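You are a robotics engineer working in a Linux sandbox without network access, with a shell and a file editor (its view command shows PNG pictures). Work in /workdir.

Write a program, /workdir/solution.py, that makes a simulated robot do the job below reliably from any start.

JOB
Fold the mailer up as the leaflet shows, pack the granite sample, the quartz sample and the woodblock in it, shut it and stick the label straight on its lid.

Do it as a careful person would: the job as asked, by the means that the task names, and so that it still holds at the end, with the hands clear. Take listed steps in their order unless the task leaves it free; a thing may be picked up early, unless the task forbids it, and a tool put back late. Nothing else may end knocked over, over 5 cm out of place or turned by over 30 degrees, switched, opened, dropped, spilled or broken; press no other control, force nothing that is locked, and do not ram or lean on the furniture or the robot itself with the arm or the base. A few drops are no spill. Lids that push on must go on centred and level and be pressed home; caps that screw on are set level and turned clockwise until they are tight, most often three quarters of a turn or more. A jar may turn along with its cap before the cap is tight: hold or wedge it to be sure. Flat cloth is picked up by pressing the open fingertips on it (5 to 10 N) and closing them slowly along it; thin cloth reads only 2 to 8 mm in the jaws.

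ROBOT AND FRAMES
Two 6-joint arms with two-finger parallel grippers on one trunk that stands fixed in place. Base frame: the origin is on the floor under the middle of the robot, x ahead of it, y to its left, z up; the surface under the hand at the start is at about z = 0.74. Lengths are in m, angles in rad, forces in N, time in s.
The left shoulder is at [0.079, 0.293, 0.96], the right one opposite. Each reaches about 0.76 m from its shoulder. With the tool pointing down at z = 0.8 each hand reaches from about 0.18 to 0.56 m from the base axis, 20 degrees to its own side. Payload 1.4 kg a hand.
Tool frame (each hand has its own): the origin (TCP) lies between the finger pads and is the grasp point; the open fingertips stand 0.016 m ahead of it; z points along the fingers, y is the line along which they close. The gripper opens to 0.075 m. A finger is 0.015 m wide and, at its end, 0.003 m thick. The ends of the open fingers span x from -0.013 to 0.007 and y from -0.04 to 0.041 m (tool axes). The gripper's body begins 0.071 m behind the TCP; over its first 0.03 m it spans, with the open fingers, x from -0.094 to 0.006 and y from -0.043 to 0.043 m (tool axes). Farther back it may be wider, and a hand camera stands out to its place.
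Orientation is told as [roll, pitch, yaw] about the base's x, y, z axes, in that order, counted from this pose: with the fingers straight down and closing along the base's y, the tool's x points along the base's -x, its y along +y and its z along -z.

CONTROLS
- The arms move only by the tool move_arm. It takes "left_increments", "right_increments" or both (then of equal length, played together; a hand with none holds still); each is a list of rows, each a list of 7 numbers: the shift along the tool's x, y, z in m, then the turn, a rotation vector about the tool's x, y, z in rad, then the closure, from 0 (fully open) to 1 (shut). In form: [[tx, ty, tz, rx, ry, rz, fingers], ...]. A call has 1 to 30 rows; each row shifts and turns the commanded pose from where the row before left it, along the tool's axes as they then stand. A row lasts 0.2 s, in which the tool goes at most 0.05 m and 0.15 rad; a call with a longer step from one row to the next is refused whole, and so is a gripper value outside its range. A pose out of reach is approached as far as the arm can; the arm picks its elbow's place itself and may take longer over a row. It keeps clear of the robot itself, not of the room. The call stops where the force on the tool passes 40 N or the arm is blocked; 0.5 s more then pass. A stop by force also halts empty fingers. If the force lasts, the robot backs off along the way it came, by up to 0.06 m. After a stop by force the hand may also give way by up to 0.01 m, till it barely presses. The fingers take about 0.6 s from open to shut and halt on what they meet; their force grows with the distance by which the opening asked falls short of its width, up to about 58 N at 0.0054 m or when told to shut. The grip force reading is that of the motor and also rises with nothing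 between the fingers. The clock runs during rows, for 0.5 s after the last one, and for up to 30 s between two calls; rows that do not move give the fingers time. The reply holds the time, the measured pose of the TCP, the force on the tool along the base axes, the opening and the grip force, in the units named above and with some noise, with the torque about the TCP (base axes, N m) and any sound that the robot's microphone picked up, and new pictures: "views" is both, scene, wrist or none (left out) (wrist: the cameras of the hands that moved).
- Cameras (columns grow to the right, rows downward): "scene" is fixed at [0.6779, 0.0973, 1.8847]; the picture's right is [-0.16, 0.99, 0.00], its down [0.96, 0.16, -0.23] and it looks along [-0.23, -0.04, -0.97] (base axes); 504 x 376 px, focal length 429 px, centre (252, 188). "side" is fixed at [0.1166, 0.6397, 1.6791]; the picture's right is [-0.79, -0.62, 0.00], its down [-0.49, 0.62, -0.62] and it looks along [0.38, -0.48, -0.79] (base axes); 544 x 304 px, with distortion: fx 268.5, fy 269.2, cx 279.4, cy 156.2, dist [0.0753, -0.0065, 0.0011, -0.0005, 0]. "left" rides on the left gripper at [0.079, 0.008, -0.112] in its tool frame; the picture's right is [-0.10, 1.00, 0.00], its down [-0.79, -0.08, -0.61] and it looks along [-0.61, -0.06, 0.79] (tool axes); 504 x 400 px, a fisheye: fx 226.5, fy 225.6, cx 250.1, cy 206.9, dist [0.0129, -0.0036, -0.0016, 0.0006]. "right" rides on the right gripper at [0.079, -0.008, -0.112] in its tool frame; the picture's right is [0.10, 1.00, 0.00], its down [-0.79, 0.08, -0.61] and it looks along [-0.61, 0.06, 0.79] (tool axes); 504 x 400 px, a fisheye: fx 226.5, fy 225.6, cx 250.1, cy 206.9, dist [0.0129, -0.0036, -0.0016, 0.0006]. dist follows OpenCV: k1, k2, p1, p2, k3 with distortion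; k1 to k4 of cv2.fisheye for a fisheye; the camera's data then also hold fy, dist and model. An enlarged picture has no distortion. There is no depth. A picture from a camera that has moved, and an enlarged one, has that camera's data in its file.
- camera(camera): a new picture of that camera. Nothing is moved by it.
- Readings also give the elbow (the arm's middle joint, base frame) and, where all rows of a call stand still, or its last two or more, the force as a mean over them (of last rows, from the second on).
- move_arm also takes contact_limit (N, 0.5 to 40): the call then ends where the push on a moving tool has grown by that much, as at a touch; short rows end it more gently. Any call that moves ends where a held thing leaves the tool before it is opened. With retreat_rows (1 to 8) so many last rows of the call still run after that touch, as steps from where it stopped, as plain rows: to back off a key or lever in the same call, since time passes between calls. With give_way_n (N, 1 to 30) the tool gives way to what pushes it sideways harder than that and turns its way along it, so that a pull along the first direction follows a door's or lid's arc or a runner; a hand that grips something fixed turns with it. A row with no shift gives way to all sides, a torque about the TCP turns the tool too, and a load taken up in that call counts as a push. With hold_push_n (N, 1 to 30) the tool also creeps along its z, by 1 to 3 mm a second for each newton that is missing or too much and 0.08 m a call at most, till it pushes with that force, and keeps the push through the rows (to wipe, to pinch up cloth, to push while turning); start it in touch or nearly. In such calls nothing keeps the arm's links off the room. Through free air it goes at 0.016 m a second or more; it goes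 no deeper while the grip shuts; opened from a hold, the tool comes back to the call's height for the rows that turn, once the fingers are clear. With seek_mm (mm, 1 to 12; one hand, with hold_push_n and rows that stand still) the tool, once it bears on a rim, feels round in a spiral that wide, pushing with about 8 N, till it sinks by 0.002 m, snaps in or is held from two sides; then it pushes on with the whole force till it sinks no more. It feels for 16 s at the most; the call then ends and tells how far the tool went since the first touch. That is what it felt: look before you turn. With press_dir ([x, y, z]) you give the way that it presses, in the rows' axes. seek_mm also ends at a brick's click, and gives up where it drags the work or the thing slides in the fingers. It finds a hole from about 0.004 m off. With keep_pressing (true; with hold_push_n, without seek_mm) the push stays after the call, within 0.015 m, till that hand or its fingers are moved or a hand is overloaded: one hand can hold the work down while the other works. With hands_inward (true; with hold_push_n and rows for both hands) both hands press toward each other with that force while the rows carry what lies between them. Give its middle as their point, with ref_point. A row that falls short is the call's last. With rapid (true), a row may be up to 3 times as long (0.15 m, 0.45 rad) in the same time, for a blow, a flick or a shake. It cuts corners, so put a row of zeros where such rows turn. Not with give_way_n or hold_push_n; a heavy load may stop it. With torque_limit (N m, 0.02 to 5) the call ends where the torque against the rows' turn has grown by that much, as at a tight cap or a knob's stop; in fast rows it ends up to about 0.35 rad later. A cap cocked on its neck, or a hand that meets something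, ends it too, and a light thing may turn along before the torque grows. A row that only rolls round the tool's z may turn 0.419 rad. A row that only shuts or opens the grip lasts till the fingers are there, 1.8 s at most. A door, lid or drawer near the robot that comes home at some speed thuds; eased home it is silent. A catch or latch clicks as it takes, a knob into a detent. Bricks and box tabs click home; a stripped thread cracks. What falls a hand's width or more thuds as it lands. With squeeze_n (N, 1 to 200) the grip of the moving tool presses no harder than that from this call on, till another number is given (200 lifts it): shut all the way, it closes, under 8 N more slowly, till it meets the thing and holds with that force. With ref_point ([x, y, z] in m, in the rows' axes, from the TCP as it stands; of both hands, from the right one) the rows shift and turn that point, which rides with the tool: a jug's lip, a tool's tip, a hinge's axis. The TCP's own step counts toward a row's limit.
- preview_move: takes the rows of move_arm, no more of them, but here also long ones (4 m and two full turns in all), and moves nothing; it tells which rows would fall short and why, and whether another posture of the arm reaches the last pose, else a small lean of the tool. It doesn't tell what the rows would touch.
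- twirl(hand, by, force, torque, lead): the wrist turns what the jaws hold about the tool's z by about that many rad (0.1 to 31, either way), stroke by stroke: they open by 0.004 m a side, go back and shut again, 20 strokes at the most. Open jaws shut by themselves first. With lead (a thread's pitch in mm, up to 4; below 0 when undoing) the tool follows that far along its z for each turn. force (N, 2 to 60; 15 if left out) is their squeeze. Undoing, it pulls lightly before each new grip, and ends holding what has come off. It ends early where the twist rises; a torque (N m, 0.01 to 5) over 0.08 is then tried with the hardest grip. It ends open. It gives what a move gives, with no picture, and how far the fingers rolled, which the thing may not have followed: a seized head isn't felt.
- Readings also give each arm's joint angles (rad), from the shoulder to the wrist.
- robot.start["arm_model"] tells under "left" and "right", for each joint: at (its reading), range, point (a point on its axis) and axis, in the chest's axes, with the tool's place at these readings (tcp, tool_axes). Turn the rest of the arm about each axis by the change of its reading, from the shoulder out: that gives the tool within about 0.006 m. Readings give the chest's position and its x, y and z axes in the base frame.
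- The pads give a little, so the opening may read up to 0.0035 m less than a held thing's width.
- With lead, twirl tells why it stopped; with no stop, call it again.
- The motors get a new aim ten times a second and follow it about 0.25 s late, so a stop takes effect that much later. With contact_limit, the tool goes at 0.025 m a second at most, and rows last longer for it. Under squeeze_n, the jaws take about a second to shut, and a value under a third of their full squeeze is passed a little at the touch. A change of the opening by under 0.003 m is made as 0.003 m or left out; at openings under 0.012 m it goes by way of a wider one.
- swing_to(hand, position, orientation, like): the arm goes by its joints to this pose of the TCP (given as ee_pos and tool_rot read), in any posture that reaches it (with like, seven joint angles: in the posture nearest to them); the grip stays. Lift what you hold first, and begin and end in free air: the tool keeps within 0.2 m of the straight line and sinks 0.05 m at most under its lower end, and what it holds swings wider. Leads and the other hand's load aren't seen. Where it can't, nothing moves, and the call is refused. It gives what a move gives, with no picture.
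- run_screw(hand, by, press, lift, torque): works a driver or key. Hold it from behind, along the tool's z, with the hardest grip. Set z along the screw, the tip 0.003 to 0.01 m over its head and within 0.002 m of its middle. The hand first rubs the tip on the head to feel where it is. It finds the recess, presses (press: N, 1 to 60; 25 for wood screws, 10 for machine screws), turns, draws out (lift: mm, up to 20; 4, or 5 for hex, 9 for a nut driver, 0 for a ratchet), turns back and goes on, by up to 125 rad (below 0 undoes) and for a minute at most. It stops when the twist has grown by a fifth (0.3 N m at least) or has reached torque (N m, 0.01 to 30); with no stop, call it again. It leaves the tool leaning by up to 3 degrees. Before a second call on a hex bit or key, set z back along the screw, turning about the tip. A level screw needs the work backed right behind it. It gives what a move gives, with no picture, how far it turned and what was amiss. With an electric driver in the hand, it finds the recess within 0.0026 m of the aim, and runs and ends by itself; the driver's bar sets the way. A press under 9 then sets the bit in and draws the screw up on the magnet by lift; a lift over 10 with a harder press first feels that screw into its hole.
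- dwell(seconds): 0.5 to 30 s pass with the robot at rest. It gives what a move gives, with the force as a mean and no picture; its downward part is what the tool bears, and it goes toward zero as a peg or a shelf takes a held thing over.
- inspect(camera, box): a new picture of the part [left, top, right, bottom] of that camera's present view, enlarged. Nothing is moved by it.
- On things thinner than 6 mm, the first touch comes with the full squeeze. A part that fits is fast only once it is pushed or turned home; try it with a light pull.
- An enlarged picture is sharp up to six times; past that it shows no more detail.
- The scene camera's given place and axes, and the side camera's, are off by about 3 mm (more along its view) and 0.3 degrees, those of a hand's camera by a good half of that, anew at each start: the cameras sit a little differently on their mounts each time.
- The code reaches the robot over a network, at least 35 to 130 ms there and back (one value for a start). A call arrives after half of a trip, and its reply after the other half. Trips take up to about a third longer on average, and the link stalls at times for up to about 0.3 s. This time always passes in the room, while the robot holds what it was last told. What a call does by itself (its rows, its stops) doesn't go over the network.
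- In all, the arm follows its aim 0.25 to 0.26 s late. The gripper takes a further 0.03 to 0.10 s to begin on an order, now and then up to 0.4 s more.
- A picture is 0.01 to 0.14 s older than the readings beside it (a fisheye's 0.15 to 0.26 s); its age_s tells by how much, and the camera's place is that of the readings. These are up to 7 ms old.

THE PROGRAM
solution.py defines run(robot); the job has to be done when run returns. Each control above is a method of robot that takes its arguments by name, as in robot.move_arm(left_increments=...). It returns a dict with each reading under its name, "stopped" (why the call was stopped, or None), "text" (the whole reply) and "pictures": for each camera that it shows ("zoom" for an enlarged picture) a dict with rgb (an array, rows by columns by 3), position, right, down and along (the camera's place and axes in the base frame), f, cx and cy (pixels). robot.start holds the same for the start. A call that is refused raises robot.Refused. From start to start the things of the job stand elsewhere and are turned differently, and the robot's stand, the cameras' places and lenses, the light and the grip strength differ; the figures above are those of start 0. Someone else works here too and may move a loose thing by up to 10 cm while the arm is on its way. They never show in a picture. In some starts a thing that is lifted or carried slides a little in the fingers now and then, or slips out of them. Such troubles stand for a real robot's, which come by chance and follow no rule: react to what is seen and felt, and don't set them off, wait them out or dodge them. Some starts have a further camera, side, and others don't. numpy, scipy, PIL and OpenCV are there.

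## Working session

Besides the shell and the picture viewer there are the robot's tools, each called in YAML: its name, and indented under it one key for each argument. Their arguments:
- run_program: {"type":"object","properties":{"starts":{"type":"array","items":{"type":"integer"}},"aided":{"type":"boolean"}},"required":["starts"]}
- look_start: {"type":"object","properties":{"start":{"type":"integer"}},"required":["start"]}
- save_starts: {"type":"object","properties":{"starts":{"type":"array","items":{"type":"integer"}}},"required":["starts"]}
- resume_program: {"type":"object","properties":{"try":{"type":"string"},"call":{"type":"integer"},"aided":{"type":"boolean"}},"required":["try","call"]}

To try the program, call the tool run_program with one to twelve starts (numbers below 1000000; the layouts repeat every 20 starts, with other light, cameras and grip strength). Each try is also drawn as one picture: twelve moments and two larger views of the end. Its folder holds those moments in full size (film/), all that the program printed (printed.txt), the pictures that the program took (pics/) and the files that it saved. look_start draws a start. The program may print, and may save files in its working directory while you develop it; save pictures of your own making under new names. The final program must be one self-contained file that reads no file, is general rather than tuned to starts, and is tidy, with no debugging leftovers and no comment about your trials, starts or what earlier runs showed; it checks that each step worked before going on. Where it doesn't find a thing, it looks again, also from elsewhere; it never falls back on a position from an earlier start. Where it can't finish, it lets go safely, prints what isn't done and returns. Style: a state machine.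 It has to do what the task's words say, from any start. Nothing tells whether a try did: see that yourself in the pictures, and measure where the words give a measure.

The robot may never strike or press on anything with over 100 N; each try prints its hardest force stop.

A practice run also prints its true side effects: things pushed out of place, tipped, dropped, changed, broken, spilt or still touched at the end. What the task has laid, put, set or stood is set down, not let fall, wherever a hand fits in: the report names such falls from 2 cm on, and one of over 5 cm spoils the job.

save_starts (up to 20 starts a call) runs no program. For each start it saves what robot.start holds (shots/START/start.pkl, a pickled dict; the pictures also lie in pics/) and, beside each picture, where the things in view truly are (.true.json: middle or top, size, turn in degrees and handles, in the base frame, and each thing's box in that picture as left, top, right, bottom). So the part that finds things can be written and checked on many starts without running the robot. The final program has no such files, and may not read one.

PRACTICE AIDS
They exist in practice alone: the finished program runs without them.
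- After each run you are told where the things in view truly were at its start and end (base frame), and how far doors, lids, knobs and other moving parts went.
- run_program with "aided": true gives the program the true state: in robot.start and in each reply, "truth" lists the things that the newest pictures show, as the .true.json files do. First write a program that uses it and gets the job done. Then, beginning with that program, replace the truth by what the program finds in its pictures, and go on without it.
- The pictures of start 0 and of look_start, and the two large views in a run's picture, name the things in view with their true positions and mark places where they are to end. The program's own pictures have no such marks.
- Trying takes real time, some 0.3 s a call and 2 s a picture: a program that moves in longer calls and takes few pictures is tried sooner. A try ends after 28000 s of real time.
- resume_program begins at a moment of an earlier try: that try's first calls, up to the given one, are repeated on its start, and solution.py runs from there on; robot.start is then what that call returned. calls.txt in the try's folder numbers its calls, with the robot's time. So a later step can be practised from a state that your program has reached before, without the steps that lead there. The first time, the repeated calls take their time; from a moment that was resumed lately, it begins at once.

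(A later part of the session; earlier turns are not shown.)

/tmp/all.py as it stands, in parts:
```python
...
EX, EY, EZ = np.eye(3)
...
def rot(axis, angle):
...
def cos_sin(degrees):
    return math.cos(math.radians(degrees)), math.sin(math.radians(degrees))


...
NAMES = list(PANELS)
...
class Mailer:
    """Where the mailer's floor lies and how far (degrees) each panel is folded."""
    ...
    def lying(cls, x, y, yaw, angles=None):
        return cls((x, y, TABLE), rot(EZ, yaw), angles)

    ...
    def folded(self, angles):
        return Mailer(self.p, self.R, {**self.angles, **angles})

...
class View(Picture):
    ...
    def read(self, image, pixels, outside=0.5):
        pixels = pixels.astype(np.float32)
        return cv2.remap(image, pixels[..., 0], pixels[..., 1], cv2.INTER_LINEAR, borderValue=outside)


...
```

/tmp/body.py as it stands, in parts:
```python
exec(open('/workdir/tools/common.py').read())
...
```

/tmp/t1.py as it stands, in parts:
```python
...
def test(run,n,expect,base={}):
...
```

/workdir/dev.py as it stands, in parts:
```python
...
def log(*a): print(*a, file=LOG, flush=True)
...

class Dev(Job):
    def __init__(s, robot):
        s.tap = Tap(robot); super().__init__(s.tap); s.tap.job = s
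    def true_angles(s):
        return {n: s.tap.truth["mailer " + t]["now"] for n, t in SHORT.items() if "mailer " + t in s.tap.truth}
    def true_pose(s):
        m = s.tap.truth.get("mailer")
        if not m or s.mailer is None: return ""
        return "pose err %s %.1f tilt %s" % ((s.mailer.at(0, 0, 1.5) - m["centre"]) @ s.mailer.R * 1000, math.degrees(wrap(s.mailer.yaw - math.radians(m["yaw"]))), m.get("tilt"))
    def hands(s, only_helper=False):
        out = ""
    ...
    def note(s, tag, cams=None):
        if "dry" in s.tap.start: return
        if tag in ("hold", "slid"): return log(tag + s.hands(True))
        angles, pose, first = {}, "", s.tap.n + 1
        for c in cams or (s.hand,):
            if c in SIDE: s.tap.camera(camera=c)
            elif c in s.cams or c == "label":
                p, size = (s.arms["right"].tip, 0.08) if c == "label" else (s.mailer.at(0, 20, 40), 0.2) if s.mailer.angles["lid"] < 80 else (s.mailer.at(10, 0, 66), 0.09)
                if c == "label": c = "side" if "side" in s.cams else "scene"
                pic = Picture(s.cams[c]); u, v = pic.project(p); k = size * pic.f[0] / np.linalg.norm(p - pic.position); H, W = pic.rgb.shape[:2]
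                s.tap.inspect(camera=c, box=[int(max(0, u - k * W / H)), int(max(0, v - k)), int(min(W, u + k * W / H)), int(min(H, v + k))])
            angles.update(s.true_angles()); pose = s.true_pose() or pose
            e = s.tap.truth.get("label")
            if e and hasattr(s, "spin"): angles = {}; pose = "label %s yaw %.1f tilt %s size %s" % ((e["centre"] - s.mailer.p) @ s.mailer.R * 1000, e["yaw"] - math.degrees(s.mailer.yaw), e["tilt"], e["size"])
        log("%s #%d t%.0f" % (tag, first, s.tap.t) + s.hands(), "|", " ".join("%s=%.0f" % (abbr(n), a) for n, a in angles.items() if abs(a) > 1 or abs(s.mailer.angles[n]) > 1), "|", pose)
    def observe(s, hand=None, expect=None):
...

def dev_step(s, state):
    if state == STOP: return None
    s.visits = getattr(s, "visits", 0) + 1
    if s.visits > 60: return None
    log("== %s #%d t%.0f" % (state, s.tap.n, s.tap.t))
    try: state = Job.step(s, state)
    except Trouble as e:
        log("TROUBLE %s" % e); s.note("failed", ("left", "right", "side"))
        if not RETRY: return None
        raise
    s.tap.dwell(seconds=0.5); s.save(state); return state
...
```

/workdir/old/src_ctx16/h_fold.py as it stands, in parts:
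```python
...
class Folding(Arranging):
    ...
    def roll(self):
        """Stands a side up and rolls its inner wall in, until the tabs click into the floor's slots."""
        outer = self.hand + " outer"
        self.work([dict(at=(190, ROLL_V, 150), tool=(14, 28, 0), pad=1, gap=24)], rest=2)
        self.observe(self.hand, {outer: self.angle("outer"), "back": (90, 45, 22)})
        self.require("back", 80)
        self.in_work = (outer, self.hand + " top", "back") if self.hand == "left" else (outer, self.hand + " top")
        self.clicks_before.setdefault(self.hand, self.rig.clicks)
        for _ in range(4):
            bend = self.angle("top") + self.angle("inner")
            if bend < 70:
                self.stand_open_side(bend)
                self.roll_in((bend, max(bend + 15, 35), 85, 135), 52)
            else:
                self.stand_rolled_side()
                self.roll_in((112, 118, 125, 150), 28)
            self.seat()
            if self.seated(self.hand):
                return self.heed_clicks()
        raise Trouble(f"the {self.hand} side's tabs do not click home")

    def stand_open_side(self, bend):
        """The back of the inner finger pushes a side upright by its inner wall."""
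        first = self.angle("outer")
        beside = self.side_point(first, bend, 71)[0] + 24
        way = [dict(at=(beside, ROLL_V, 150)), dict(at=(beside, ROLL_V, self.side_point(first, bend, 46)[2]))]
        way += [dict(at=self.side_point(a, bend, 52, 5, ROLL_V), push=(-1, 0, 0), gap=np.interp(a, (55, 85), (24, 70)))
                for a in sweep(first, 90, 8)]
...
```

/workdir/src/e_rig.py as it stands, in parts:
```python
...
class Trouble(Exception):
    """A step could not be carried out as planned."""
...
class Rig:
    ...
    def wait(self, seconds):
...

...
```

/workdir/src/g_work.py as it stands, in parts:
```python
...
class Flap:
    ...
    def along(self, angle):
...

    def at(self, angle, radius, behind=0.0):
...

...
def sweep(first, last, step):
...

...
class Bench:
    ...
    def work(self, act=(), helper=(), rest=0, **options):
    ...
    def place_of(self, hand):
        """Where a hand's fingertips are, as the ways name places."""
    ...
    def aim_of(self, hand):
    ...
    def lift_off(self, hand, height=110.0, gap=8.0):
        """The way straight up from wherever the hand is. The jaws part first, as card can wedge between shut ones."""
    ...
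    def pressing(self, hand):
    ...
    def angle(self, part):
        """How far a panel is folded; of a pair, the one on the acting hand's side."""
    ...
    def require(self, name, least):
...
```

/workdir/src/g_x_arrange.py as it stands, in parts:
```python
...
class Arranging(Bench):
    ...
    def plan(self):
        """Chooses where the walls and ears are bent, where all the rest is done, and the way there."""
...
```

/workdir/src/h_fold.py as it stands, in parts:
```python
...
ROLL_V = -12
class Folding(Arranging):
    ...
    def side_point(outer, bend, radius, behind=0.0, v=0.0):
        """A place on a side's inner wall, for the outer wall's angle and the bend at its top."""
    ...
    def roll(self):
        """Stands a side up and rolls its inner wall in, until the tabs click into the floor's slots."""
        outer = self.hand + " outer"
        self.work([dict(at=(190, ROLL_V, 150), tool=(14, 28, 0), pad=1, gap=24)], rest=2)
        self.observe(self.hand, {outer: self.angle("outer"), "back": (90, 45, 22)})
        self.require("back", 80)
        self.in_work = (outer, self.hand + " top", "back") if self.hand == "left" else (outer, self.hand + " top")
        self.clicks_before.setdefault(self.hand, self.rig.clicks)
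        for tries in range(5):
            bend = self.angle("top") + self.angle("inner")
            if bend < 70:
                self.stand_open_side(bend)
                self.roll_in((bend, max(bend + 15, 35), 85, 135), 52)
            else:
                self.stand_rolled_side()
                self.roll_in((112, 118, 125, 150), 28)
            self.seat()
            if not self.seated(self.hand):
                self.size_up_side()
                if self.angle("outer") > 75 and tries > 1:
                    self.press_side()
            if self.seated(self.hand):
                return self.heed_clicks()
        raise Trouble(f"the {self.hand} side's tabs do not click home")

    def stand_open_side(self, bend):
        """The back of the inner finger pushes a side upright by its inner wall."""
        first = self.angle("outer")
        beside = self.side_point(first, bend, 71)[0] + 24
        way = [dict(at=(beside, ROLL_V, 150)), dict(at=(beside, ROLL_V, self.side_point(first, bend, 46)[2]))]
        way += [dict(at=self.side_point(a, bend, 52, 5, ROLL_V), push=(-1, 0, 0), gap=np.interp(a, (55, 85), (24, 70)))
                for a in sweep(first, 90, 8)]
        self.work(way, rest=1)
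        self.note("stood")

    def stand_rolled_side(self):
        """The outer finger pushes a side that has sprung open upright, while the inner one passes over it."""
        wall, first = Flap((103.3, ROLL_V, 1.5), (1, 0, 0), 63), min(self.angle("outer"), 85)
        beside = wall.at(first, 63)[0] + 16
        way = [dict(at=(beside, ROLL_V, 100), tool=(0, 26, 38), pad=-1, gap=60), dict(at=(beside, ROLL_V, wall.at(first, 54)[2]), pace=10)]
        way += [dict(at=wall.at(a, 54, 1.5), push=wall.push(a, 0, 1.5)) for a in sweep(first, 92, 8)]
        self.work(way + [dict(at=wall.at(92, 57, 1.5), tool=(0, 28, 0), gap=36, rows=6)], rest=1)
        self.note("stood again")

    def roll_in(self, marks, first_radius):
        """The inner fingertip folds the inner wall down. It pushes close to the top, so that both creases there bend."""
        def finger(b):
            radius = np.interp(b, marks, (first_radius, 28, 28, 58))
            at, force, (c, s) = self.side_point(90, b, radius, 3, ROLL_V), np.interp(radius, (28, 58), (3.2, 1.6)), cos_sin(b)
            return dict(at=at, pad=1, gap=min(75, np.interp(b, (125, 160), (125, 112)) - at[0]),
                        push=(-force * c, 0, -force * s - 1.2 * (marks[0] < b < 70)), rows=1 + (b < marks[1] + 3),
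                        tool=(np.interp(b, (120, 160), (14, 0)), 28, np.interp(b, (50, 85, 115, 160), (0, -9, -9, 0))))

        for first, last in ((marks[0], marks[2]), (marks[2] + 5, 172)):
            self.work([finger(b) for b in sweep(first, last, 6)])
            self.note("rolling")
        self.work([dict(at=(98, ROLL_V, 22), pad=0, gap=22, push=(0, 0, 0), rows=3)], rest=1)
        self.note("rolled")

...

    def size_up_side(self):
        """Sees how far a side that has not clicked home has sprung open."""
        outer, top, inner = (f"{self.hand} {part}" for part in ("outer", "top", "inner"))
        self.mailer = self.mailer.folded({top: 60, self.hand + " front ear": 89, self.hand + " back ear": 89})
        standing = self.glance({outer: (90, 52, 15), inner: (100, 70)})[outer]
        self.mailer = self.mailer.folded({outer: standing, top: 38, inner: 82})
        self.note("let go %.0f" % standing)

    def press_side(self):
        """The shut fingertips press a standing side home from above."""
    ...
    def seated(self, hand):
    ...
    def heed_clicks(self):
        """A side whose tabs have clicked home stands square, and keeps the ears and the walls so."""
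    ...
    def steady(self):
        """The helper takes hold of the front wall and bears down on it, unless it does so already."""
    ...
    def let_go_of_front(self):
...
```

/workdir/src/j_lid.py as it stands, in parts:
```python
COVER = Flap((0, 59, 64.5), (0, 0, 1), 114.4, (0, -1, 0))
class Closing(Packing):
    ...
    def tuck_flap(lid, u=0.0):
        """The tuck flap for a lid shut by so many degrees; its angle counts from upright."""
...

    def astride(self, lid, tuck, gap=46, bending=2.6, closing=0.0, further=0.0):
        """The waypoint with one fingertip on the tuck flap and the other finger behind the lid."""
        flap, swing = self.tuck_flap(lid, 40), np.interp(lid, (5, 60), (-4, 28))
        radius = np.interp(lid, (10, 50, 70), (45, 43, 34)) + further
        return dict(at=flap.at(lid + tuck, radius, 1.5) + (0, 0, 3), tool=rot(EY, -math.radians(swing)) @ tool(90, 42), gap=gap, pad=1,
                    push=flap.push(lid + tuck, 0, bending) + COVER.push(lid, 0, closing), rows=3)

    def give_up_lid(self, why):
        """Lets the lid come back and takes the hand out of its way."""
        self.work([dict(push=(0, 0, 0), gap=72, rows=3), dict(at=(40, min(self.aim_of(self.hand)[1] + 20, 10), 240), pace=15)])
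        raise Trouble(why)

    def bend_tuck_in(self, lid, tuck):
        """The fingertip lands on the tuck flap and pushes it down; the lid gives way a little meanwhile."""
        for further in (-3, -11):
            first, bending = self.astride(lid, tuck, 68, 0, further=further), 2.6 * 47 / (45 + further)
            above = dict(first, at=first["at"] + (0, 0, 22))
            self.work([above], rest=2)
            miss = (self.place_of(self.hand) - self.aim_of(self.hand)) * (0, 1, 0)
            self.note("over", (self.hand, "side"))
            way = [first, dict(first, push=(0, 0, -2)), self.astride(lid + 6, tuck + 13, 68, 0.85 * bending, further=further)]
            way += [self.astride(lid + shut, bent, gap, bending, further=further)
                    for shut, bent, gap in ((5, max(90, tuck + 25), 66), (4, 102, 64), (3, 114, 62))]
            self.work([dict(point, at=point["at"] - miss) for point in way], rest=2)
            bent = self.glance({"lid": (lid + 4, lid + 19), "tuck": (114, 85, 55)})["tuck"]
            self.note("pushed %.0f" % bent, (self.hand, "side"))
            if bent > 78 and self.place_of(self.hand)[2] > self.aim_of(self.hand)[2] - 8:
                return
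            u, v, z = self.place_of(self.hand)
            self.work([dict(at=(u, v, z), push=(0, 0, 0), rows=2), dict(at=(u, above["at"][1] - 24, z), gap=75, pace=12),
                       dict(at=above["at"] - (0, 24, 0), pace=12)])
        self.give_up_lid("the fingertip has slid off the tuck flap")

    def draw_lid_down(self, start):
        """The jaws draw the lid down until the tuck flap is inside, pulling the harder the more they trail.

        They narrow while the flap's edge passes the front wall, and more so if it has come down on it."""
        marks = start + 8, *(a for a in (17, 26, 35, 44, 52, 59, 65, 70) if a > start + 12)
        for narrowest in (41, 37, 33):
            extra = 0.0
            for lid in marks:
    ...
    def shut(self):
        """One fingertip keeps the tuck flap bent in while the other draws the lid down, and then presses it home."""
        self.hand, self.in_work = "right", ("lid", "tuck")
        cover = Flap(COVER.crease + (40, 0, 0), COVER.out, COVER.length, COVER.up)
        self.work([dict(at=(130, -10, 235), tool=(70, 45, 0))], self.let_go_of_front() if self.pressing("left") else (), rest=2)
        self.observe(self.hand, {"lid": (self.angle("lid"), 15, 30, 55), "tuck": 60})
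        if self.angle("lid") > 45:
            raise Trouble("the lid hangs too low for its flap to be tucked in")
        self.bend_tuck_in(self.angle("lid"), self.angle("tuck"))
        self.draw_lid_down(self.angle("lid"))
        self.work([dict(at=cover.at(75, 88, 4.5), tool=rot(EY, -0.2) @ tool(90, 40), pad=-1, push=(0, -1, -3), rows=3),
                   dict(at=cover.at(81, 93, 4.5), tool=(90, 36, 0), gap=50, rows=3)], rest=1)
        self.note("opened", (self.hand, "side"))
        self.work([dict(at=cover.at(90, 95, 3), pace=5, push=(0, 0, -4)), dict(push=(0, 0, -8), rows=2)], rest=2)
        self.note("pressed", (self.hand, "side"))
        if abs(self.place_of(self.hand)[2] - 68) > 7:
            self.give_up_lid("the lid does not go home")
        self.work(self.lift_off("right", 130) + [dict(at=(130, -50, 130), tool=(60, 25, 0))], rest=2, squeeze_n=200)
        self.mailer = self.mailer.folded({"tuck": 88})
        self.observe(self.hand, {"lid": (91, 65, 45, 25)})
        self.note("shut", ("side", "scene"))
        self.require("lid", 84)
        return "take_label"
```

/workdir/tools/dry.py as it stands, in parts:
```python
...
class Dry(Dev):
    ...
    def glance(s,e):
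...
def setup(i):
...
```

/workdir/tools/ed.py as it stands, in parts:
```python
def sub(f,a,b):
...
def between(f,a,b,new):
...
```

```bash
cd /workdir; cp -r src old/src_ctx17; cat > /tmp/e1.py <<'EOF'
exec(open('/workdir/tools/ed.py').read())
f='src/j_lid.py'
between(f,'    def astride(self','        return "take_label"','''    def astride(self, lid, tuck, gap=46, bending=2.6, closing=0.0, further=0.0):
        """The waypoint with one fingertip on the tuck flap and the other finger behind the lid."""
        flap, swing = self.tuck_flap(lid, 36), np.interp(lid, (5, 60), (-4, 28))
        radius = np.interp(lid, (10, 50, 70), (45, 43, 34)) + further
        return dict(at=flap.at(lid + tuck, radius, 1.5) + (0, 0, 3), tool=rot(EY, -math.radians(swing)) @ tool(90, 42), gap=gap, pad=1,
                    push=flap.push(lid + tuck, 0, bending) + COVER.push(lid, 0, closing), rows=3)

    @staticmethod
    def behind_lid(lid, closing=0.0):
        """The helper's waypoint with its shut fingertips on the back of the lid."""
        pose = rot(EY, math.radians(np.interp(lid, (25, 60), (8, 0)))) @ tool(-90, 45)
        return dict(at=COVER.at(lid, 92, 4) - (48, 0, 0), tool=pose, gap=0, pad=0, push=COVER.push(lid, 0, closing), rows=3)

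    def lag(self, hand, way):
        """How far (mm) a hand's fingertips trail their aim along a way."""
        return (self.aim_of(hand) - self.place_of(hand)) @ way

    def give_up_lid(self, why):
        """Lets the lid come back and takes the hands out of its way."""
        _, v, z = self.aim_of("left")
        self.work([dict(push=(0, 0, 0), gap=72, rows=3), dict(at=(36, min(self.aim_of("right")[1] + 20, 10), 240), pace=15)],
                  [dict(push=(0, 0, 0), rows=3), dict(at=(-60, max(v, 70), max(z, 200)), pace=15)])
        raise Trouble(why)

    def bend_tuck_in(self, lid, tuck):
        """The fingertip lands on the tuck flap and pushes it down; the lid gives way a little meanwhile."""
        for further in (-3, -11):
            first, bending = self.astride(lid, tuck, 68, 0, further=further), 2.6 * 47 / (45 + further)
            above = dict(first, at=first["at"] + (0, 0, 22))
            self.work([above], rest=2)
            miss = (self.place_of(self.hand) - self.aim_of(self.hand)) * (0, 1, 0)
            self.note("over", (self.hand, "side"))
            way = [first, dict(first, push=(0, 0, -2)), self.astride(lid + 6, tuck + 13, 68, 0.85 * bending, further=further)]
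            way += [self.astride(lid + shut, bent, gap, bending, further=further)
                    for shut, bent, gap in ((5, max(90, tuck + 25), 66), (4, 102, 64), (3, 114, 62))]
            self.work([dict(point, at=point["at"] - miss) for point in way], rest=2)
            bent = self.glance({"lid": (lid + 4, lid + 19), "tuck": (114, 85, 55)})["tuck"]
            self.note("pushed %.0f" % bent, (self.hand, "side"))
            if bent > 78 and self.place_of(self.hand)[2] > self.aim_of(self.hand)[2] - 8:
                return
            u, v, z = self.place_of(self.hand)
            self.work([dict(at=(u, v, z), push=(0, 0, 0), rows=2), dict(at=(u, above["at"][1] - 24, z), gap=75, pace=12),
                       dict(at=above["at"] - (0, 24, 0), pace=12)])
        self.give_up_lid("the fingertip has slid off the tuck flap")

    def draw_lid_down(self, start):
        """The jaws narrow astride the lid's edge and draw it part of the way down. Returns about how far it has come."""
        extra = 0.0
        for lid in (start + 8, *(a for a in (17, 26, 35) if a > start + 12)):
            closing = np.interp(lid - max(start, 0), (10, 20, 35), (1.6, 2.4, 3.0)) + extra
            self.work([self.astride(lid, 109, 46, 2.8, closing, -3)], rest=1, squeeze_n=8)
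            self.note("drawn %d %.1f" % (lid, closing))
            extra = np.clip(extra + 0.09 * self.lag("right", COVER.along(lid + 70)), -1, 2.5)
        return max(lid - 8, start + 6)

    def tuck_in(self, start):
        """The helper pushes the lid on while the fingertip holds the tuck flap at its stop, until its edge is inside.

        Each hand pushes the harder the more it trails."""
        waiting = self.behind_lid(start - 25)
        self.work(helper=[dict(waiting, at=(-150, waiting["at"][1], 190), rows=1), dict(waiting, at=waiting["at"] + (0, 0, 30)),
                          waiting, self.behind_lid(start - 8), self.behind_lid(start, 1.2)], rest=1)
        self.note("backed", (self.hand, "side"))
        for force in (4.2, 5.0, 5.8):
            bending, closing = force, 2.4
            for lid in (start + 4, *(a for a in (40, 47, 53, 58, 63, 67) if a > start + 7)):
                self.work([self.astride(lid, 116, 64, bending, further=4)], [self.behind_lid(lid, closing)], rest=1)
                self.note("pushed %d %.1f %.1f" % (lid, bending, closing), (self.hand, "side") if lid in (47, 58, 67) else None)
                astray, stuck = self.lag("right", COVER.along(lid + 206)), self.lag("left", COVER.along(lid + 90))
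                if lid < 55 and abs(astray) > 22:
                    self.give_up_lid("the fingertip has lost the tuck flap")
                bending, closing = force + np.clip(0.1 * astray, -0.8, 2), 2.4 + np.clip(0.12 * stuck, -1, 2.5)
            if stuck < 7:
                return
            start = 44
            self.work([self.astride(a, 116, 64, force, further=4) for a in (58, 46)], [self.behind_lid(a, 1) for a in (58, 46)], rest=2)
        self.give_up_lid("the tuck flap has come down on the front wall")

    def shut(self):
        """One hand keeps the tuck flap bent in while the lid is brought down, and the other presses the lid home."""
        self.hand, self.in_work = "right", ("lid", "tuck")
        aside = self.let_go_of_front() if self.pressing("left") else [dict(at=(-170, -59, 190))]
        self.work([dict(at=(130, -10, 235), tool=(70, 45, 0))], aside + [dict(at=(-170, 0, 190), tool=(-90, 45, 0), gap=0)], rest=2)
        self.observe(self.hand, {"lid": (self.angle("lid"), 15, 30, 55), "tuck": 60})
        if self.angle("lid") > 45:
            raise Trouble("the lid hangs too low for its flap to be tucked in")
        self.bend_tuck_in(self.angle("lid"), self.angle("tuck"))
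        self.tuck_in(self.draw_lid_down(self.angle("lid")))
        u, v, z = self.place_of("right")
        self.work([dict(at=(u, v - 8, z + 4), push=(0, 0, 0), gap=72, rows=3), dict(at=(u + 10, v - 22, z + 30), pace=12),
                   dict(at=(130, -50, 150), tool=(70, 36, 0), pad=0)], [self.behind_lid(70, 2.6)], squeeze_n=200)
        self.note("let go", (self.hand, "side"))
        self.work([dict(at=(130, -50, 130), tool=(60, 25, 0))],
                  [self.behind_lid(80, 3), self.behind_lid(90, 4), self.behind_lid(90, 8)], rest=2)
        self.note("pressed", (self.hand, "side"))
        if self.lag("left", -EZ) > 9:
            self.give_up_lid("the lid does not go home")
        self.work(helper=self.lift_off("left", 135) + [dict(at=(-170, -59, 135), tool=(-90, 33, 0), gap=36)], rest=1)
        self.mailer = self.mailer.folded({"tuck": 88})
        self.observe(self.hand, {"lid": (91, 65, 45, 25)})
        self.note("shut", ("side", "scene"))
        self.require("lid", 84)
''')
f='src/h_fold.py'
between(f,'        for tries in range(5):','    def stand_open_side','''        for _ in range(4):
            bend = self.angle("top") + self.angle("inner")
            if bend < 70:
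                self.stand_open_side(bend)
                self.crease_top(bend)
                self.roll_in(90)
            else:
                self.stand_rolled_side()
                self.roll_in(112)
            self.seat()
            if not self.seated(self.hand):
                self.size_up_side()
                if self.angle("outer") > 75:
                    self.press_side()
            if self.seated(self.hand):
                return self.heed_clicks()
        raise Trouble(f"the {self.hand} side's tabs do not click home")

''')
sub(f,'''dict(at=(beside, ROLL_V, wall.at(first, 54)[2]), pace=10)]''','''dict(at=(beside, ROLL_V, wall.at(first, 52)[2]), pace=10),
               dict(rows=3)]''')
sub(f,'''        way += [dict(at=wall.at(a, 54, 1.5), push=wall.push(a, 0, 1.5)) for a in sweep(first, 92, 8)]
        self.work(way + [dict(at=wall.at(92, 57, 1.5), tool=(0, 28, 0), gap=36, rows=6)], rest=1)''','''        way += [dict(at=wall.at(a, 52, 1.5), push=wall.push(a, 0, 1.5)) for a in sweep(first, 92, 8)]
        self.work(way + [dict(rows=2), dict(at=wall.at(92, 56, 1.5), tool=(0, 28, 0), gap=36, rows=8)], rest=1)''')
between(f,'    def roll_in(self','    def size_up_side','''    def on_inner_wall(self, bend, radius, outer=90.0):
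        """The waypoint with the inner fingertip on a side's inner wall and the other finger beyond its outer wall."""
        at, force, (c, s) = self.side_point(outer, bend, radius, 3, ROLL_V), np.interp(radius, (28, 58), (3.2, 1.6)), cos_sin(outer + bend)
        beyond = np.interp(bend, (125, 160), (125, 112)) + 90 - outer
        return dict(at=at, pad=1, gap=min(75, beyond - at[0]), push=np.array([-force * s, 0, force * c]),
                    tool=(np.interp(bend, (120, 160), (14, 0)), 28, np.interp(bend, (50, 85, 115, 160), (0, -9, -9, 0))))

    def crease_top(self, start):
        """The tabs only go home if the crease at the outer wall's top has lost its spring. So the fingertip pushes
        close to that crease, lets the wall lean out and holds the inner wall down on the ears for a while."""
        near, way = max(start + 15, 35), []
        for bend in sweep(start, 104, 6):
            point = self.on_inner_wall(bend, np.interp(bend, (start, near), (52, 28)), np.interp(bend, (58, 92), (90, 74)))
            way.append(dict(point, push=point["push"] - (0, 0, 1.2 * (start < bend < 70)), rows=1 + (bend < near + 3)))
        self.work(way + [dict(push=(0, 0, -5.5), rows=2)], rest=1)
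        self.note("creasing")
        self.rig.wait(10)
        self.note("creased")
        self.work([dict(push=(0, 0, -2.6), rows=2), dict(self.on_inner_wall(88, 28), rows=4)])
        self.note("rolling")

    def roll_in(self, start):
        """The inner fingertip folds the inner wall down and draws it toward the floor, while the jaws narrow."""
        slide = (85, 135) if start < 100 else (125, 150)
        self.work([self.on_inner_wall(bend, np.interp(bend, slide, (28, 58))) for bend in sweep(start, 172, 6)])
        self.note("rolling")
        self.work([dict(at=(98, ROLL_V, 22), pad=0, gap=22, push=(0, 0, 0), rows=3)], rest=1)
        self.note("rolled")

    def seat(self):
        """The jaws pinch the double wall and slide down it, which takes the tabs to their slots and pushes them in."""
        arm = self.arms[self.hand]
        for squeeze in (13, 11, 14, 12, 16):
            self.work([dict(at=(99, ROLL_V, 24), gap=13, push=(0, 0, 0), rows=2), dict(rows=1)])
            self.work([dict(gap=0, rows=6)], rest=1, squeeze_n=squeeze)
            self.note("pinched %d" % squeeze)
            if arm.width < 0.006:
                break
            push, pinched = min(2 * arm.squeeze + 2, 27), self.place_of(self.hand)[2]
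            self.work([dict(at=(99, ROLL_V, pinched - 2), push=(0, 0, -push), rows=8)], rest=3)
            self.note("slid down %d" % push)
            if not self.seated(self.hand) and self.place_of(self.hand)[2] > pinched - 9:
                self.work([dict(push=(0, 0, -push - np.clip(33 + arm.push[2], 0, 11)), rows=5)], rest=3)
                self.note("slid on")
            self.work([dict(at=(99, ROLL_V, self.place_of(self.hand)[2]), push=(0, 0, 0), rows=4), dict(rows=2), dict(gap=13, rows=3)])
            if self.seated(self.hand):
                break
        self.work([dict(gap=30, rows=2), dict(at=(self.place_of(self.hand)[0], -20, 88))], rest=2, squeeze_n=200)

''')
sub('dev.py','    if s.visits > 60: return None','    if s.visits > 60 or s.tap.t > LIMIT.get(state, 1300): return None')
sub('dev.py','def dev_step(s, state):','LIMIT = dict(first_side=800, back_wall=800, second_side=900, shut=1150)\n\n\ndef dev_step(s, state):')
EOF
cat tools/ed.py; python3 /tmp/e1.py && python3 tools/build.py && time python3 tools/dry.py 14 16 stop=take_label 2>&1 | tail -40
```

```text
def sub(f,a,b):
    f='/workdir/src/'+f if '/' not in f else f
    s=open(f).read(); assert s.count(a)==1,(f,a,s.count(a)); open(f,'w').write(s.replace(a,b))
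def between(f,a,b,new):
    f='/workdir/src/'+f if '/' not in f else f
    s=open(f).read(); assert s.count(a)==1,(f,a,s.count(a)); i=s.index(a); j=s.index(b,i+1) if b else len(s); open(f,'w').write(s[:i]+new+s[j:])
Traceback (most recent call last):
  File "/tmp/e1.py", line 181, in <module>
    sub('dev.py','    if s.visits > 60: return None','    if s.visits > 60 or s.tap.t > LIMIT.get(state, 1300): return None')
    ~~~^^^^^^^^^^^^^^^^^^^^^^^^^^^^^^^^^^^^^^^^^^^^^^^^^^^^^^^^^^^^^^^^^^^^^^^^^^^^^^^^^^^^^^^^^^^^^^^^^^^^^^^^^^^^^^^^^^^^^^
  File "<string>", line 3, in sub
FileNotFoundError: [Errno 2] No such file or directory: '/workdir/src/dev.py'
```

```bash
cd /workdir; cat > /tmp/e2.py <<'EOF'
exec(open('/workdir/tools/ed.py').read())
sub('./dev.py','    if s.visits > 60: return None','    if s.visits > 60 or s.tap.t > LIMIT.get(state, 1300): return None')
sub('./dev.py','def dev_step(s, state):','LIMIT = dict(first_side=800, back_wall=800, second_side=900, shut=1150)\n\n\ndef dev_step(s, state):')
EOF
python3 /tmp/e2.py && python3 tools/build.py && time python3 tools/dry.py 14 16 stop=take_label 2>&1 | tail -40
```

```text
-- 14
 729
-- 16
 736
real	0m30.604s
user	0m30.160s
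sys	0m0.259s
```

```bash
cd /workdir; cat > /tmp/sh.py <<'EOF'
import sys
sys.argv=['x']
exec(open('/workdir/tools/dry.py').read().split("if __name__==")[0])
LIM.update({'m':6,'h':45,'b':25,'c':20}); STRIDE=1
oa=Dry.astride
def astride(s,lid,tuck,*a,**k):
    s.mailer=s.mailer.folded({'lid':lid,'tuck':tuck}); return oa(s,lid,tuck,*a,**k)
Dry.astride=astride
for x,y,a,T in [(0.395,0.06,-90,True),(0.415,0.10,-86,False),(0.385,-0.02,-93,False),(0.42,0.03,-84,False)]:
    TOUCH=T
    job=setup(14);job.plan();print('--',x,y,a)
    ang=dict.fromkeys(NAMES[1:],89.5);ang.update({'lid':-4,'tuck':58,'left wing':94,'right wing':94})
    job.mailer=Mailer.lying(x,y,math.radians(a),ang);job.hand='right'
    job.steady()
    try: job.shut()
    except Trouble as e: print('TROUBLE',e)
EOF
python3 /tmp/sh.py 2>&1 | cut -c1-200
```

```text
-- 0.395 0.06 -90
   steady:1888 r n=11 l:fron=-2@8
   steady:1890 r n=3 l:fron=-2@0
   shut:2164 r n=19 l:fron=-2@0
   bend_tuck_in:2117<shut:2168 r n=20 r:tuck=-1@17
   draw_lid_down:2132<shut:2169 r n=4 r:tuck=-2@0 r:lid=2@2
   draw_lid_down:2132<shut:2169 r n=4 r:tuck=-1@0 r:lid=1@2
   draw_lid_down:2132<shut:2169 r n=4 r:tuck=-1@0 r:lid=1@2
   draw_lid_down:2132<shut:2169 r n=4 r:tuck=-1@0 r:lid=1@2
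   tuck_in:2142<shut:2169 r n=18 ml=5@3 ml'=5@3
   tuck_in:2148<shut:2169 r n=4 r:lid=1@0 r:tuck=-1@2 l:lid=-3@2
   tuck_in:2148<shut:2169 r n=4 r:tuck=-1@1 l:lid=-3@2
   tuck_in:2148<shut:2169 r n=4 r:tuck=-1@0 l:lid=-3@2
   tuck_in:2148<shut:2169 r n=4 r:tuck=-1@0 l:lid=-2@2
   tuck_in:2148<shut:2169 r n=4 r:tuck=-1@0 l:lid=-2@2
   tuck_in:2148<shut:2169 r n=4 r:tuck=-2@0 l:lid=-2@2
   tuck_in:2148<shut:2169 r n=4 r:tuck=-1@0 l:lid=-2@2
   shut:2171 r n=12 r:tuck=1@0 l:lid=-3@1
   shut:2174 r n=11 l:lid=-11@5 l:tuck=-10@5 l:lw=-4@5
   shut:2179 r n=13 l:lid=-11@2 l:tuck=-12@2 l:lw=-4@0
-- 0.415 0.1 -86
   bend_tuck_in:2111<shut:2168 r n=14 mr=2@10 mr'=3@10
   bend_tuck_in:2117<shut:2168 r n=21 mr=4@0 mr'=4@0
   tuck_in:2142<shut:2169 r n=18 ml=3@3 ml'=3@3
-- 0.385 -0.02 -93
-- 0.42 0.03 -84
   bend_tuck_in:2111<shut:2168 r n=13 mr=2@10 mr'=2@10
   bend_tuck_in:2117<shut:2168 r n=20 mr=5@0 mr'=4@0
```

```bash
cd /workdir; cat > /tmp/e3.py <<'EOF'
exec(open('/workdir/tools/ed.py').read())
sub('./dev.py','''        angles, pose, first = {}, "", s.tap.n + 1''','''        if s.now not in VERBOSE and tag != "failed": return log("%s #%d t%.0f" % (tag, s.tap.n, s.tap.t) + s.hands())
        angles, pose, first = {}, "", s.tap.n + 1''')
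sub('./dev.py','''    s.visits = getattr(s, "visits", 0) + 1''','''    s.visits = getattr(s, "visits", 0) + 1; s.now = state''')
sub('./dev.py','LIMIT = dict(','VERBOSE = ("first_side", "second_side", "shut", "lay_label", "rub", "check")\nLIMIT = dict(')
sub('./dev.py','class Dev(Job):\n','class Dev(Job):\n    now = None\n')
EOF
python3 /tmp/e3.py && python3 tools/build.py && python3 tools/dry.py 2 stop=take_label times=1 2>&1 | tail
```

```text
-- 2
plan 1, clear 0, to_middle 13, start_front 33, front_wall 40, ears 46, ears 46, straighten 0, sides 32, sides 31, to_last_place 0, nudge_front 21, back_wall 29, first_side 55, second_side 75, pack 28, pack 26, pack 14, pack 27, pack 0, wings 49, wings 41, tuck 24, shut 41 675
```

run_program:
  starts: [120,122,124,127,128,129,133,139,126,130,132,123]
  aided: true

```text
start 120: the program ran to its end; ended at 972 s after 404 calls; force stops 0; side effects: none; picture: runs/064_start120/film.png
truly, at the start (base frame, m): mailer middle [0.404, 0.047, 0.741], turned -116.0 degrees; granite sample middle [0.302, 0.351, 0.749], turned 43.0 degrees; mailer inside top [0.407, 0.045, 0.743], turned -116.0 degrees; quartz sample middle [0.417, 0.337, 0.749], turned 120.0 degrees; woodblock middle [0.51, -0.247, 0.749], turned -13.0 degrees; label middle [0.694, -0.269, 0.815], turned -117.0 degrees; mailer right wall top middle [0.329, -0.106, 0.741], turned to 0.0 degrees (shut 90.0, open 0.0); mailer right outer wall middle [0.344, -0.075, 0.741], turned to -0.0 degrees (shut 90.0, open 0.0); mailer right inner wall middle [0.314, -0.137, 0.741], turned to 0.0 degrees (shut 90.0, open 0.0); mailer left front ear middle [0.379, 0.199, 0.741], turned to -0.0 degrees (shut 90.0, open 0.0); mailer right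 front ear middle [0.268, -0.027, 0.741], turned to -0.0 degrees (shut 90.0, open 0.0); mailer right back ear middle [0.428, -0.106, 0.741], turned to 0.0 degrees (shut 90.0, open 0.0); mailer front wall middle [0.323, 0.086, 0.741], turned to 0.0 degrees (shut 90.0, open 0.0); mailer left outer wall middle [0.463, 0.168, 0.741], turned to -0.0 degrees (shut 90.0, open 0.0); mailer left wall top middle [0.478, 0.199, 0.741], turned to 0.0 degrees (shut 90.0, open 0.0); mailer left inner wall middle [0.493, 0.23, 0.741], turned to 0.0 degrees (shut 90.0, open 0.0)
truly, at the end (base frame, m): mailer middle [0.417, 0.025, 0.741], turned -95.0 degrees; granite sample middle [0.302, 0.351, 0.749], turned 43.0 degrees; mailer inside top [0.421, 0.025, 0.743], turned -95.0 degrees; quartz sample middle [0.434, 0.352, 0.749], turned 120.0 degrees; woodblock middle [0.51, -0.247, 0.749], turned -13.0 degrees; label middle [0.694, -0.269, 0.815], turned -117.0 degrees; mailer right inner wall middle [0.402, -0.165, 0.785], turned to 0.7 degrees (shut 90.0, open 0.0); mailer left wall top middle [0.429, 0.168, 0.794], turned to 38.3 degrees (shut 90.0, open 0.0); mailer left inner wall middle [0.426, 0.14, 0.811], turned to 64.7 degrees (shut 90.0, open 0.0); mailer left front ear middle [0.384, 0.128, 0.777], turned to 89.1 degrees (shut 90.0, open 0.0); mailer right wall top middle [0.404, -0.141, 0.761], turned to 28.9 degrees (shut 90.0, open 0.0); mailer left outer wall middle [0.427, 0.148, 0.766], turned to 51.0 degrees (shut 90.0, open 0.0); mailer right front ear middle [0.366, -0.08, 0.777], turned to 70.9 degrees (shut 90.0, open 0.0); mailer right outer wall middle [0.406, -0.108, 0.75], turned to 15.7 degrees (shut 90.0, open 0.0)
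truly, parts that move: mailer right wall top turns from 90 (shut) to 0 (open) degrees: 0 at the start, 0 to 63.3 on the way, 28.9 at the end; mailer right outer wall turns from 90 (shut) to 0 (open) degrees: -0 at the start, -3.9 to 85.9 on the way, 15.7 at the end; mailer right inner wall turns from 90 (shut) to 0 (open) degrees: 0 at the start, -0.5 to 13.7 on the way, 0.7 at the end; mailer left front ear turns from 90 (shut) to 0 (open) degrees: -0 at the start, -20.2 to 160.2 on the way, 89.1 at the end; mailer right front ear turns from 90 (shut) to 0 (open) degrees: -0 at the start, -20.3 to 153 on the way, 70.9 at the end; mailer right back ear turns from 90 (shut) to 0 (open) degrees: 0 at the start, 0 to 162.3 on the way, 84.9 at the end; mailer front wall turns from 90 (shut) to 0 (open) degrees: 0 at the start, 0 to 143.6 on the way, 85.8 at the end; mailer left outer wall turns from 90 (shut) to 0 (open) degrees: -0 at the start, -15.5 to 91.1 on the way, 51 at the end
first_side: a move was stopped on its way
first_side: a move was stopped on its way

start 122: the program ran to its end; ended at 807 s after 385 calls; force stops 1, the hardest at 42 N; side effects: none; picture: runs/064_start122/film.png
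truly, at the start (base frame, m): mailer middle [0.415, 0.061, 0.741], turned -70.0 degrees; granite sample middle [0.54, 0.474, 0.749], turned 45.0 degrees; mailer inside top [0.418, 0.063, 0.743], turned -70.0 degrees; quartz sample middle [0.612, 0.325, 0.749], turned 15.0 degrees; woodblock middle [0.342, -0.261, 0.749], turned -23.0 degrees; label middle [0.596, -0.253, 0.815], turned -88.0 degrees; mailer left outer wall middle [0.369, 0.188, 0.741], turned to -0.0 degrees (shut 90.0, open 0.0); mailer left wall top middle [0.357, 0.221, 0.741], turned to 0.0 degrees (shut 90.0, open 0.0); mailer left inner wall middle [0.345, 0.254, 0.741], turned to 0.0 degrees (shut 90.0, open 0.0); mailer left front ear middle [0.288, 0.15, 0.741], turned to -0.0 degrees (shut 90.0, open 0.0); mailer left back ear middle [0.456, 0.21, 0.741], turned to 0.0 degrees (shut 90.0, open 0.0); mailer front wall middle [0.33, 0.031, 0.741], turned to 0.0 degrees (shut 90.0, open 0.0); mailer right front ear middle [0.374, -0.087, 0.741], turned to -0.0 degrees (shut 90.0, open 0.0); mailer back wall middle [0.5, 0.092, 0.741], turned to -0.0 degrees (shut 90.0, open 0.0); mailer left lid wing middle [0.545, 0.231, 0.741], turned to 0.0 degrees (shut 90.0, open 0.0); mailer right outer wall middle [0.46, -0.066, 0.741], turned to -0.0 degrees (shut 90.0, open 0.0)
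truly, at the end (base frame, m): mailer middle [0.415, 0.009, 0.741], turned -86.0 degrees; granite sample middle [0.54, 0.474, 0.749], turned 45.0 degrees; mailer inside top [0.419, 0.01, 0.743], turned -86.0 degrees; quartz sample middle [0.612, 0.325, 0.749], turned 15.0 degrees; woodblock middle [0.342, -0.261, 0.749], turned -23.0 degrees; label middle [0.596, -0.253, 0.815], turned -88.0 degrees; mailer left inner wall middle [0.402, 0.196, 0.786], turned to -1.3 degrees (shut 90.0, open 0.0); mailer right inner wall middle [0.426, -0.166, 0.807], turned to 0.8 degrees (shut 90.0, open 0.0); mailer left wall top middle [0.404, 0.176, 0.758], turned to 43.0 degrees (shut 90.0, open 0.0); mailer left front ear middle [0.363, 0.117, 0.777], turned to 66.5 degrees (shut 90.0, open 0.0); mailer right wall top middle [0.425, -0.149, 0.777], turned to 29.8 degrees (shut 90.0, open 0.0); mailer left outer wall middle [0.406, 0.143, 0.748], turned to 12.6 degrees (shut 90.0, open 0.0); mailer right front ear middle [0.378, -0.104, 0.777], turned to 67.0 degrees (shut 90.0, open 0.0); mailer right outer wall middle [0.423, -0.121, 0.758], turned to 31.2 degrees (shut 90.0, open 0.0)
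truly, parts that move: mailer left outer wall turns from 90 (shut) to 0 (open) degrees: -0 at the start, -0 to 90.4 on the way, 12.6 at the end; mailer left wall top turns from 90 (shut) to 0 (open) degrees: 0 at the start, 0 to 99.4 on the way, 43 at the end; mailer left inner wall turns from 90 (shut) to 0 (open) degrees: 0 at the start, -1.7 to 12.5 on the way, -1.3 at the end; mailer left front ear turns from 90 (shut) to 0 (open) degrees: -0 at the start, -22.3 to 158.5 on the way, 66.5 at the end; mailer left back ear turns from 90 (shut) to 0 (open) degrees: 0 at the start, 0 to 160.4 on the way, 84.3 at the end; mailer front wall turns from 90 (shut) to 0 (open) degrees: 0 at the start, 0 to 144.4 on the way, 74.2 at the end; mailer right front ear turns from 90 (shut) to 0 (open) degrees: -0 at the start, -22.5 to 153.8 on the way, 67 at the end; mailer back wall turns from 90 (shut) to 0 (open) degrees: -0 at the start, -0 to 92.1 on the way, 92.1 at the end
first_side: a move was stopped on its way
first_side: the left side's tabs do not click home
first_side: the left side's tabs do not click home

start 124: the program ran to its end; ended at 918 s after 467 calls; force stops 2, the hardest at 40 N; side effects: none; picture: runs/064_start124/film.png
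truly, at the start (base frame, m): mailer middle [0.474, -0.094, 0.741], turned 31.0 degrees; granite sample middle [0.406, 0.335, 0.749], turned 153.0 degrees; mailer inside top [0.472, -0.091, 0.743], turned 31.0 degrees; quartz sample middle [0.504, 0.324, 0.749], turned -141.0 degrees; woodblock middle [0.451, -0.375, 0.749], turned 160.0 degrees; label middle [0.636, -0.391, 0.815], turned -65.0 degrees; mailer tuck flap middle [0.337, 0.132, 0.741], turned to -0.0 degrees (shut 90.0, open 0.0); mailer left lid wing middle [0.282, 0.0, 0.741], turned to 0.0 degrees (shut 90.0, open 0.0); mailer lid middle [0.381, 0.059, 0.741], turned to -0.0 degrees (shut 90.0, open 0.0); mailer left back ear middle [0.32, -0.083, 0.741], turned to 0.0 degrees (shut 90.0, open 0.0); mailer back wall middle [0.427, -0.017, 0.741], turned to -0.0 degrees (shut 90.0, open 0.0); mailer right lid wing middle [0.48, 0.12, 0.741], turned to 0.0 degrees (shut 90.0, open 0.0); mailer left outer wall middle [0.358, -0.164, 0.741], turned to -0.0 degrees (shut 90.0, open 0.0); mailer left inner wall middle [0.299, -0.2, 0.741], turned to -0.0 degrees (shut 90.0, open 0.0); mailer right back ear middle [0.536, 0.047, 0.741], turned to 0.0 degrees (shut 90.0, open 0.0); mailer left wall top middle [0.329, -0.182, 0.741], turned to -0.0 degrees (shut 90.0, open 0.0)
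truly, at the end (base frame, m): mailer middle [0.375, -0.015, 0.741], turned -91.0 degrees; granite sample middle [0.406, 0.335, 0.749], turned 153.0 degrees; mailer inside top [0.379, -0.015, 0.743], turned -91.0 degrees; quartz sample middle [0.504, 0.324, 0.749], turned -141.0 degrees; woodblock middle [0.451, -0.375, 0.749], turned 160.0 degrees; label middle [0.636, -0.391, 0.815], turned -65.0 degrees; mailer right inner wall middle [0.372, -0.191, 0.808], turned to 0.6 degrees (shut 90.0, open 0.0); mailer right wall top middle [0.372, -0.173, 0.779], turned to 26.8 degrees (shut 90.0, open 0.0); mailer right front ear middle [0.328, -0.126, 0.777], turned to 64.0 degrees (shut 90.0, open 0.0); mailer left inner wall middle [0.378, 0.131, 0.808], turned to 51.5 degrees (shut 90.0, open 0.0); mailer left wall top middle [0.378, 0.143, 0.778], turned to 33.2 degrees (shut 90.0, open 0.0); mailer right outer wall middle [0.373, -0.145, 0.759], turned to 32.6 degrees (shut 90.0, open 0.0); mailer left front ear middle [0.334, 0.091, 0.778], turned to 78.5 degrees (shut 90.0, open 0.0); mailer left outer wall middle [0.378, 0.115, 0.758], turned to 31.4 degrees (shut 90.0, open 0.0); mailer right back ear middle [0.434, -0.119, 0.781], turned to 83.8 degrees (shut 90.0, open 0.0)
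truly, parts that move: mailer tuck flap turns from 90 (shut) to 0 (open) degrees: -0 at the start, -0 to 0.4 on the way, 0.4 at the end; mailer left lid wing turns from 90 (shut) to 0 (open) degrees: 0 at the start, -1.3 to 0.5 on the way, -1.3 at the end; mailer lid turns from 90 (shut) to 0 (open) degrees: -0 at the start, -3.8 to 0.1 on the way, -0.6 at the end; mailer left back ear turns from 90 (shut) to 0 (open) degrees: 0 at the start, 0 to 164.8 on the way, 80.2 at the end; mailer back wall turns from 90 (shut) to 0 (open) degrees: -0 at the start, -0.1 to 90.3 on the way, 88.7 at the end; mailer right lid wing turns from 90 (shut) to 0 (open) degrees: 0 at the start, 0 to 0.5 on the way, 0.3 at the end; mailer left outer wall turns from 90 (shut) to 0 (open) degrees: -0 at the start, -0.1 to 91 on the way, 31.4 at the end; mailer left inner wall turns from 90 (shut) to 0 (open) degrees: -0 at the start, -0.5 to 121.8 on the way, 51.5 at the end
first_side: a move was stopped on its way
letting go: the mailer is not to be made out
letting go: the mailer is not to be made out
letting go: the mailer is not to be made out
letting go: the mailer is not to be made out
back_wall: a move was stopped on its way
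letting go: a move was stopped on its way
first_side: a move was stopped on its way

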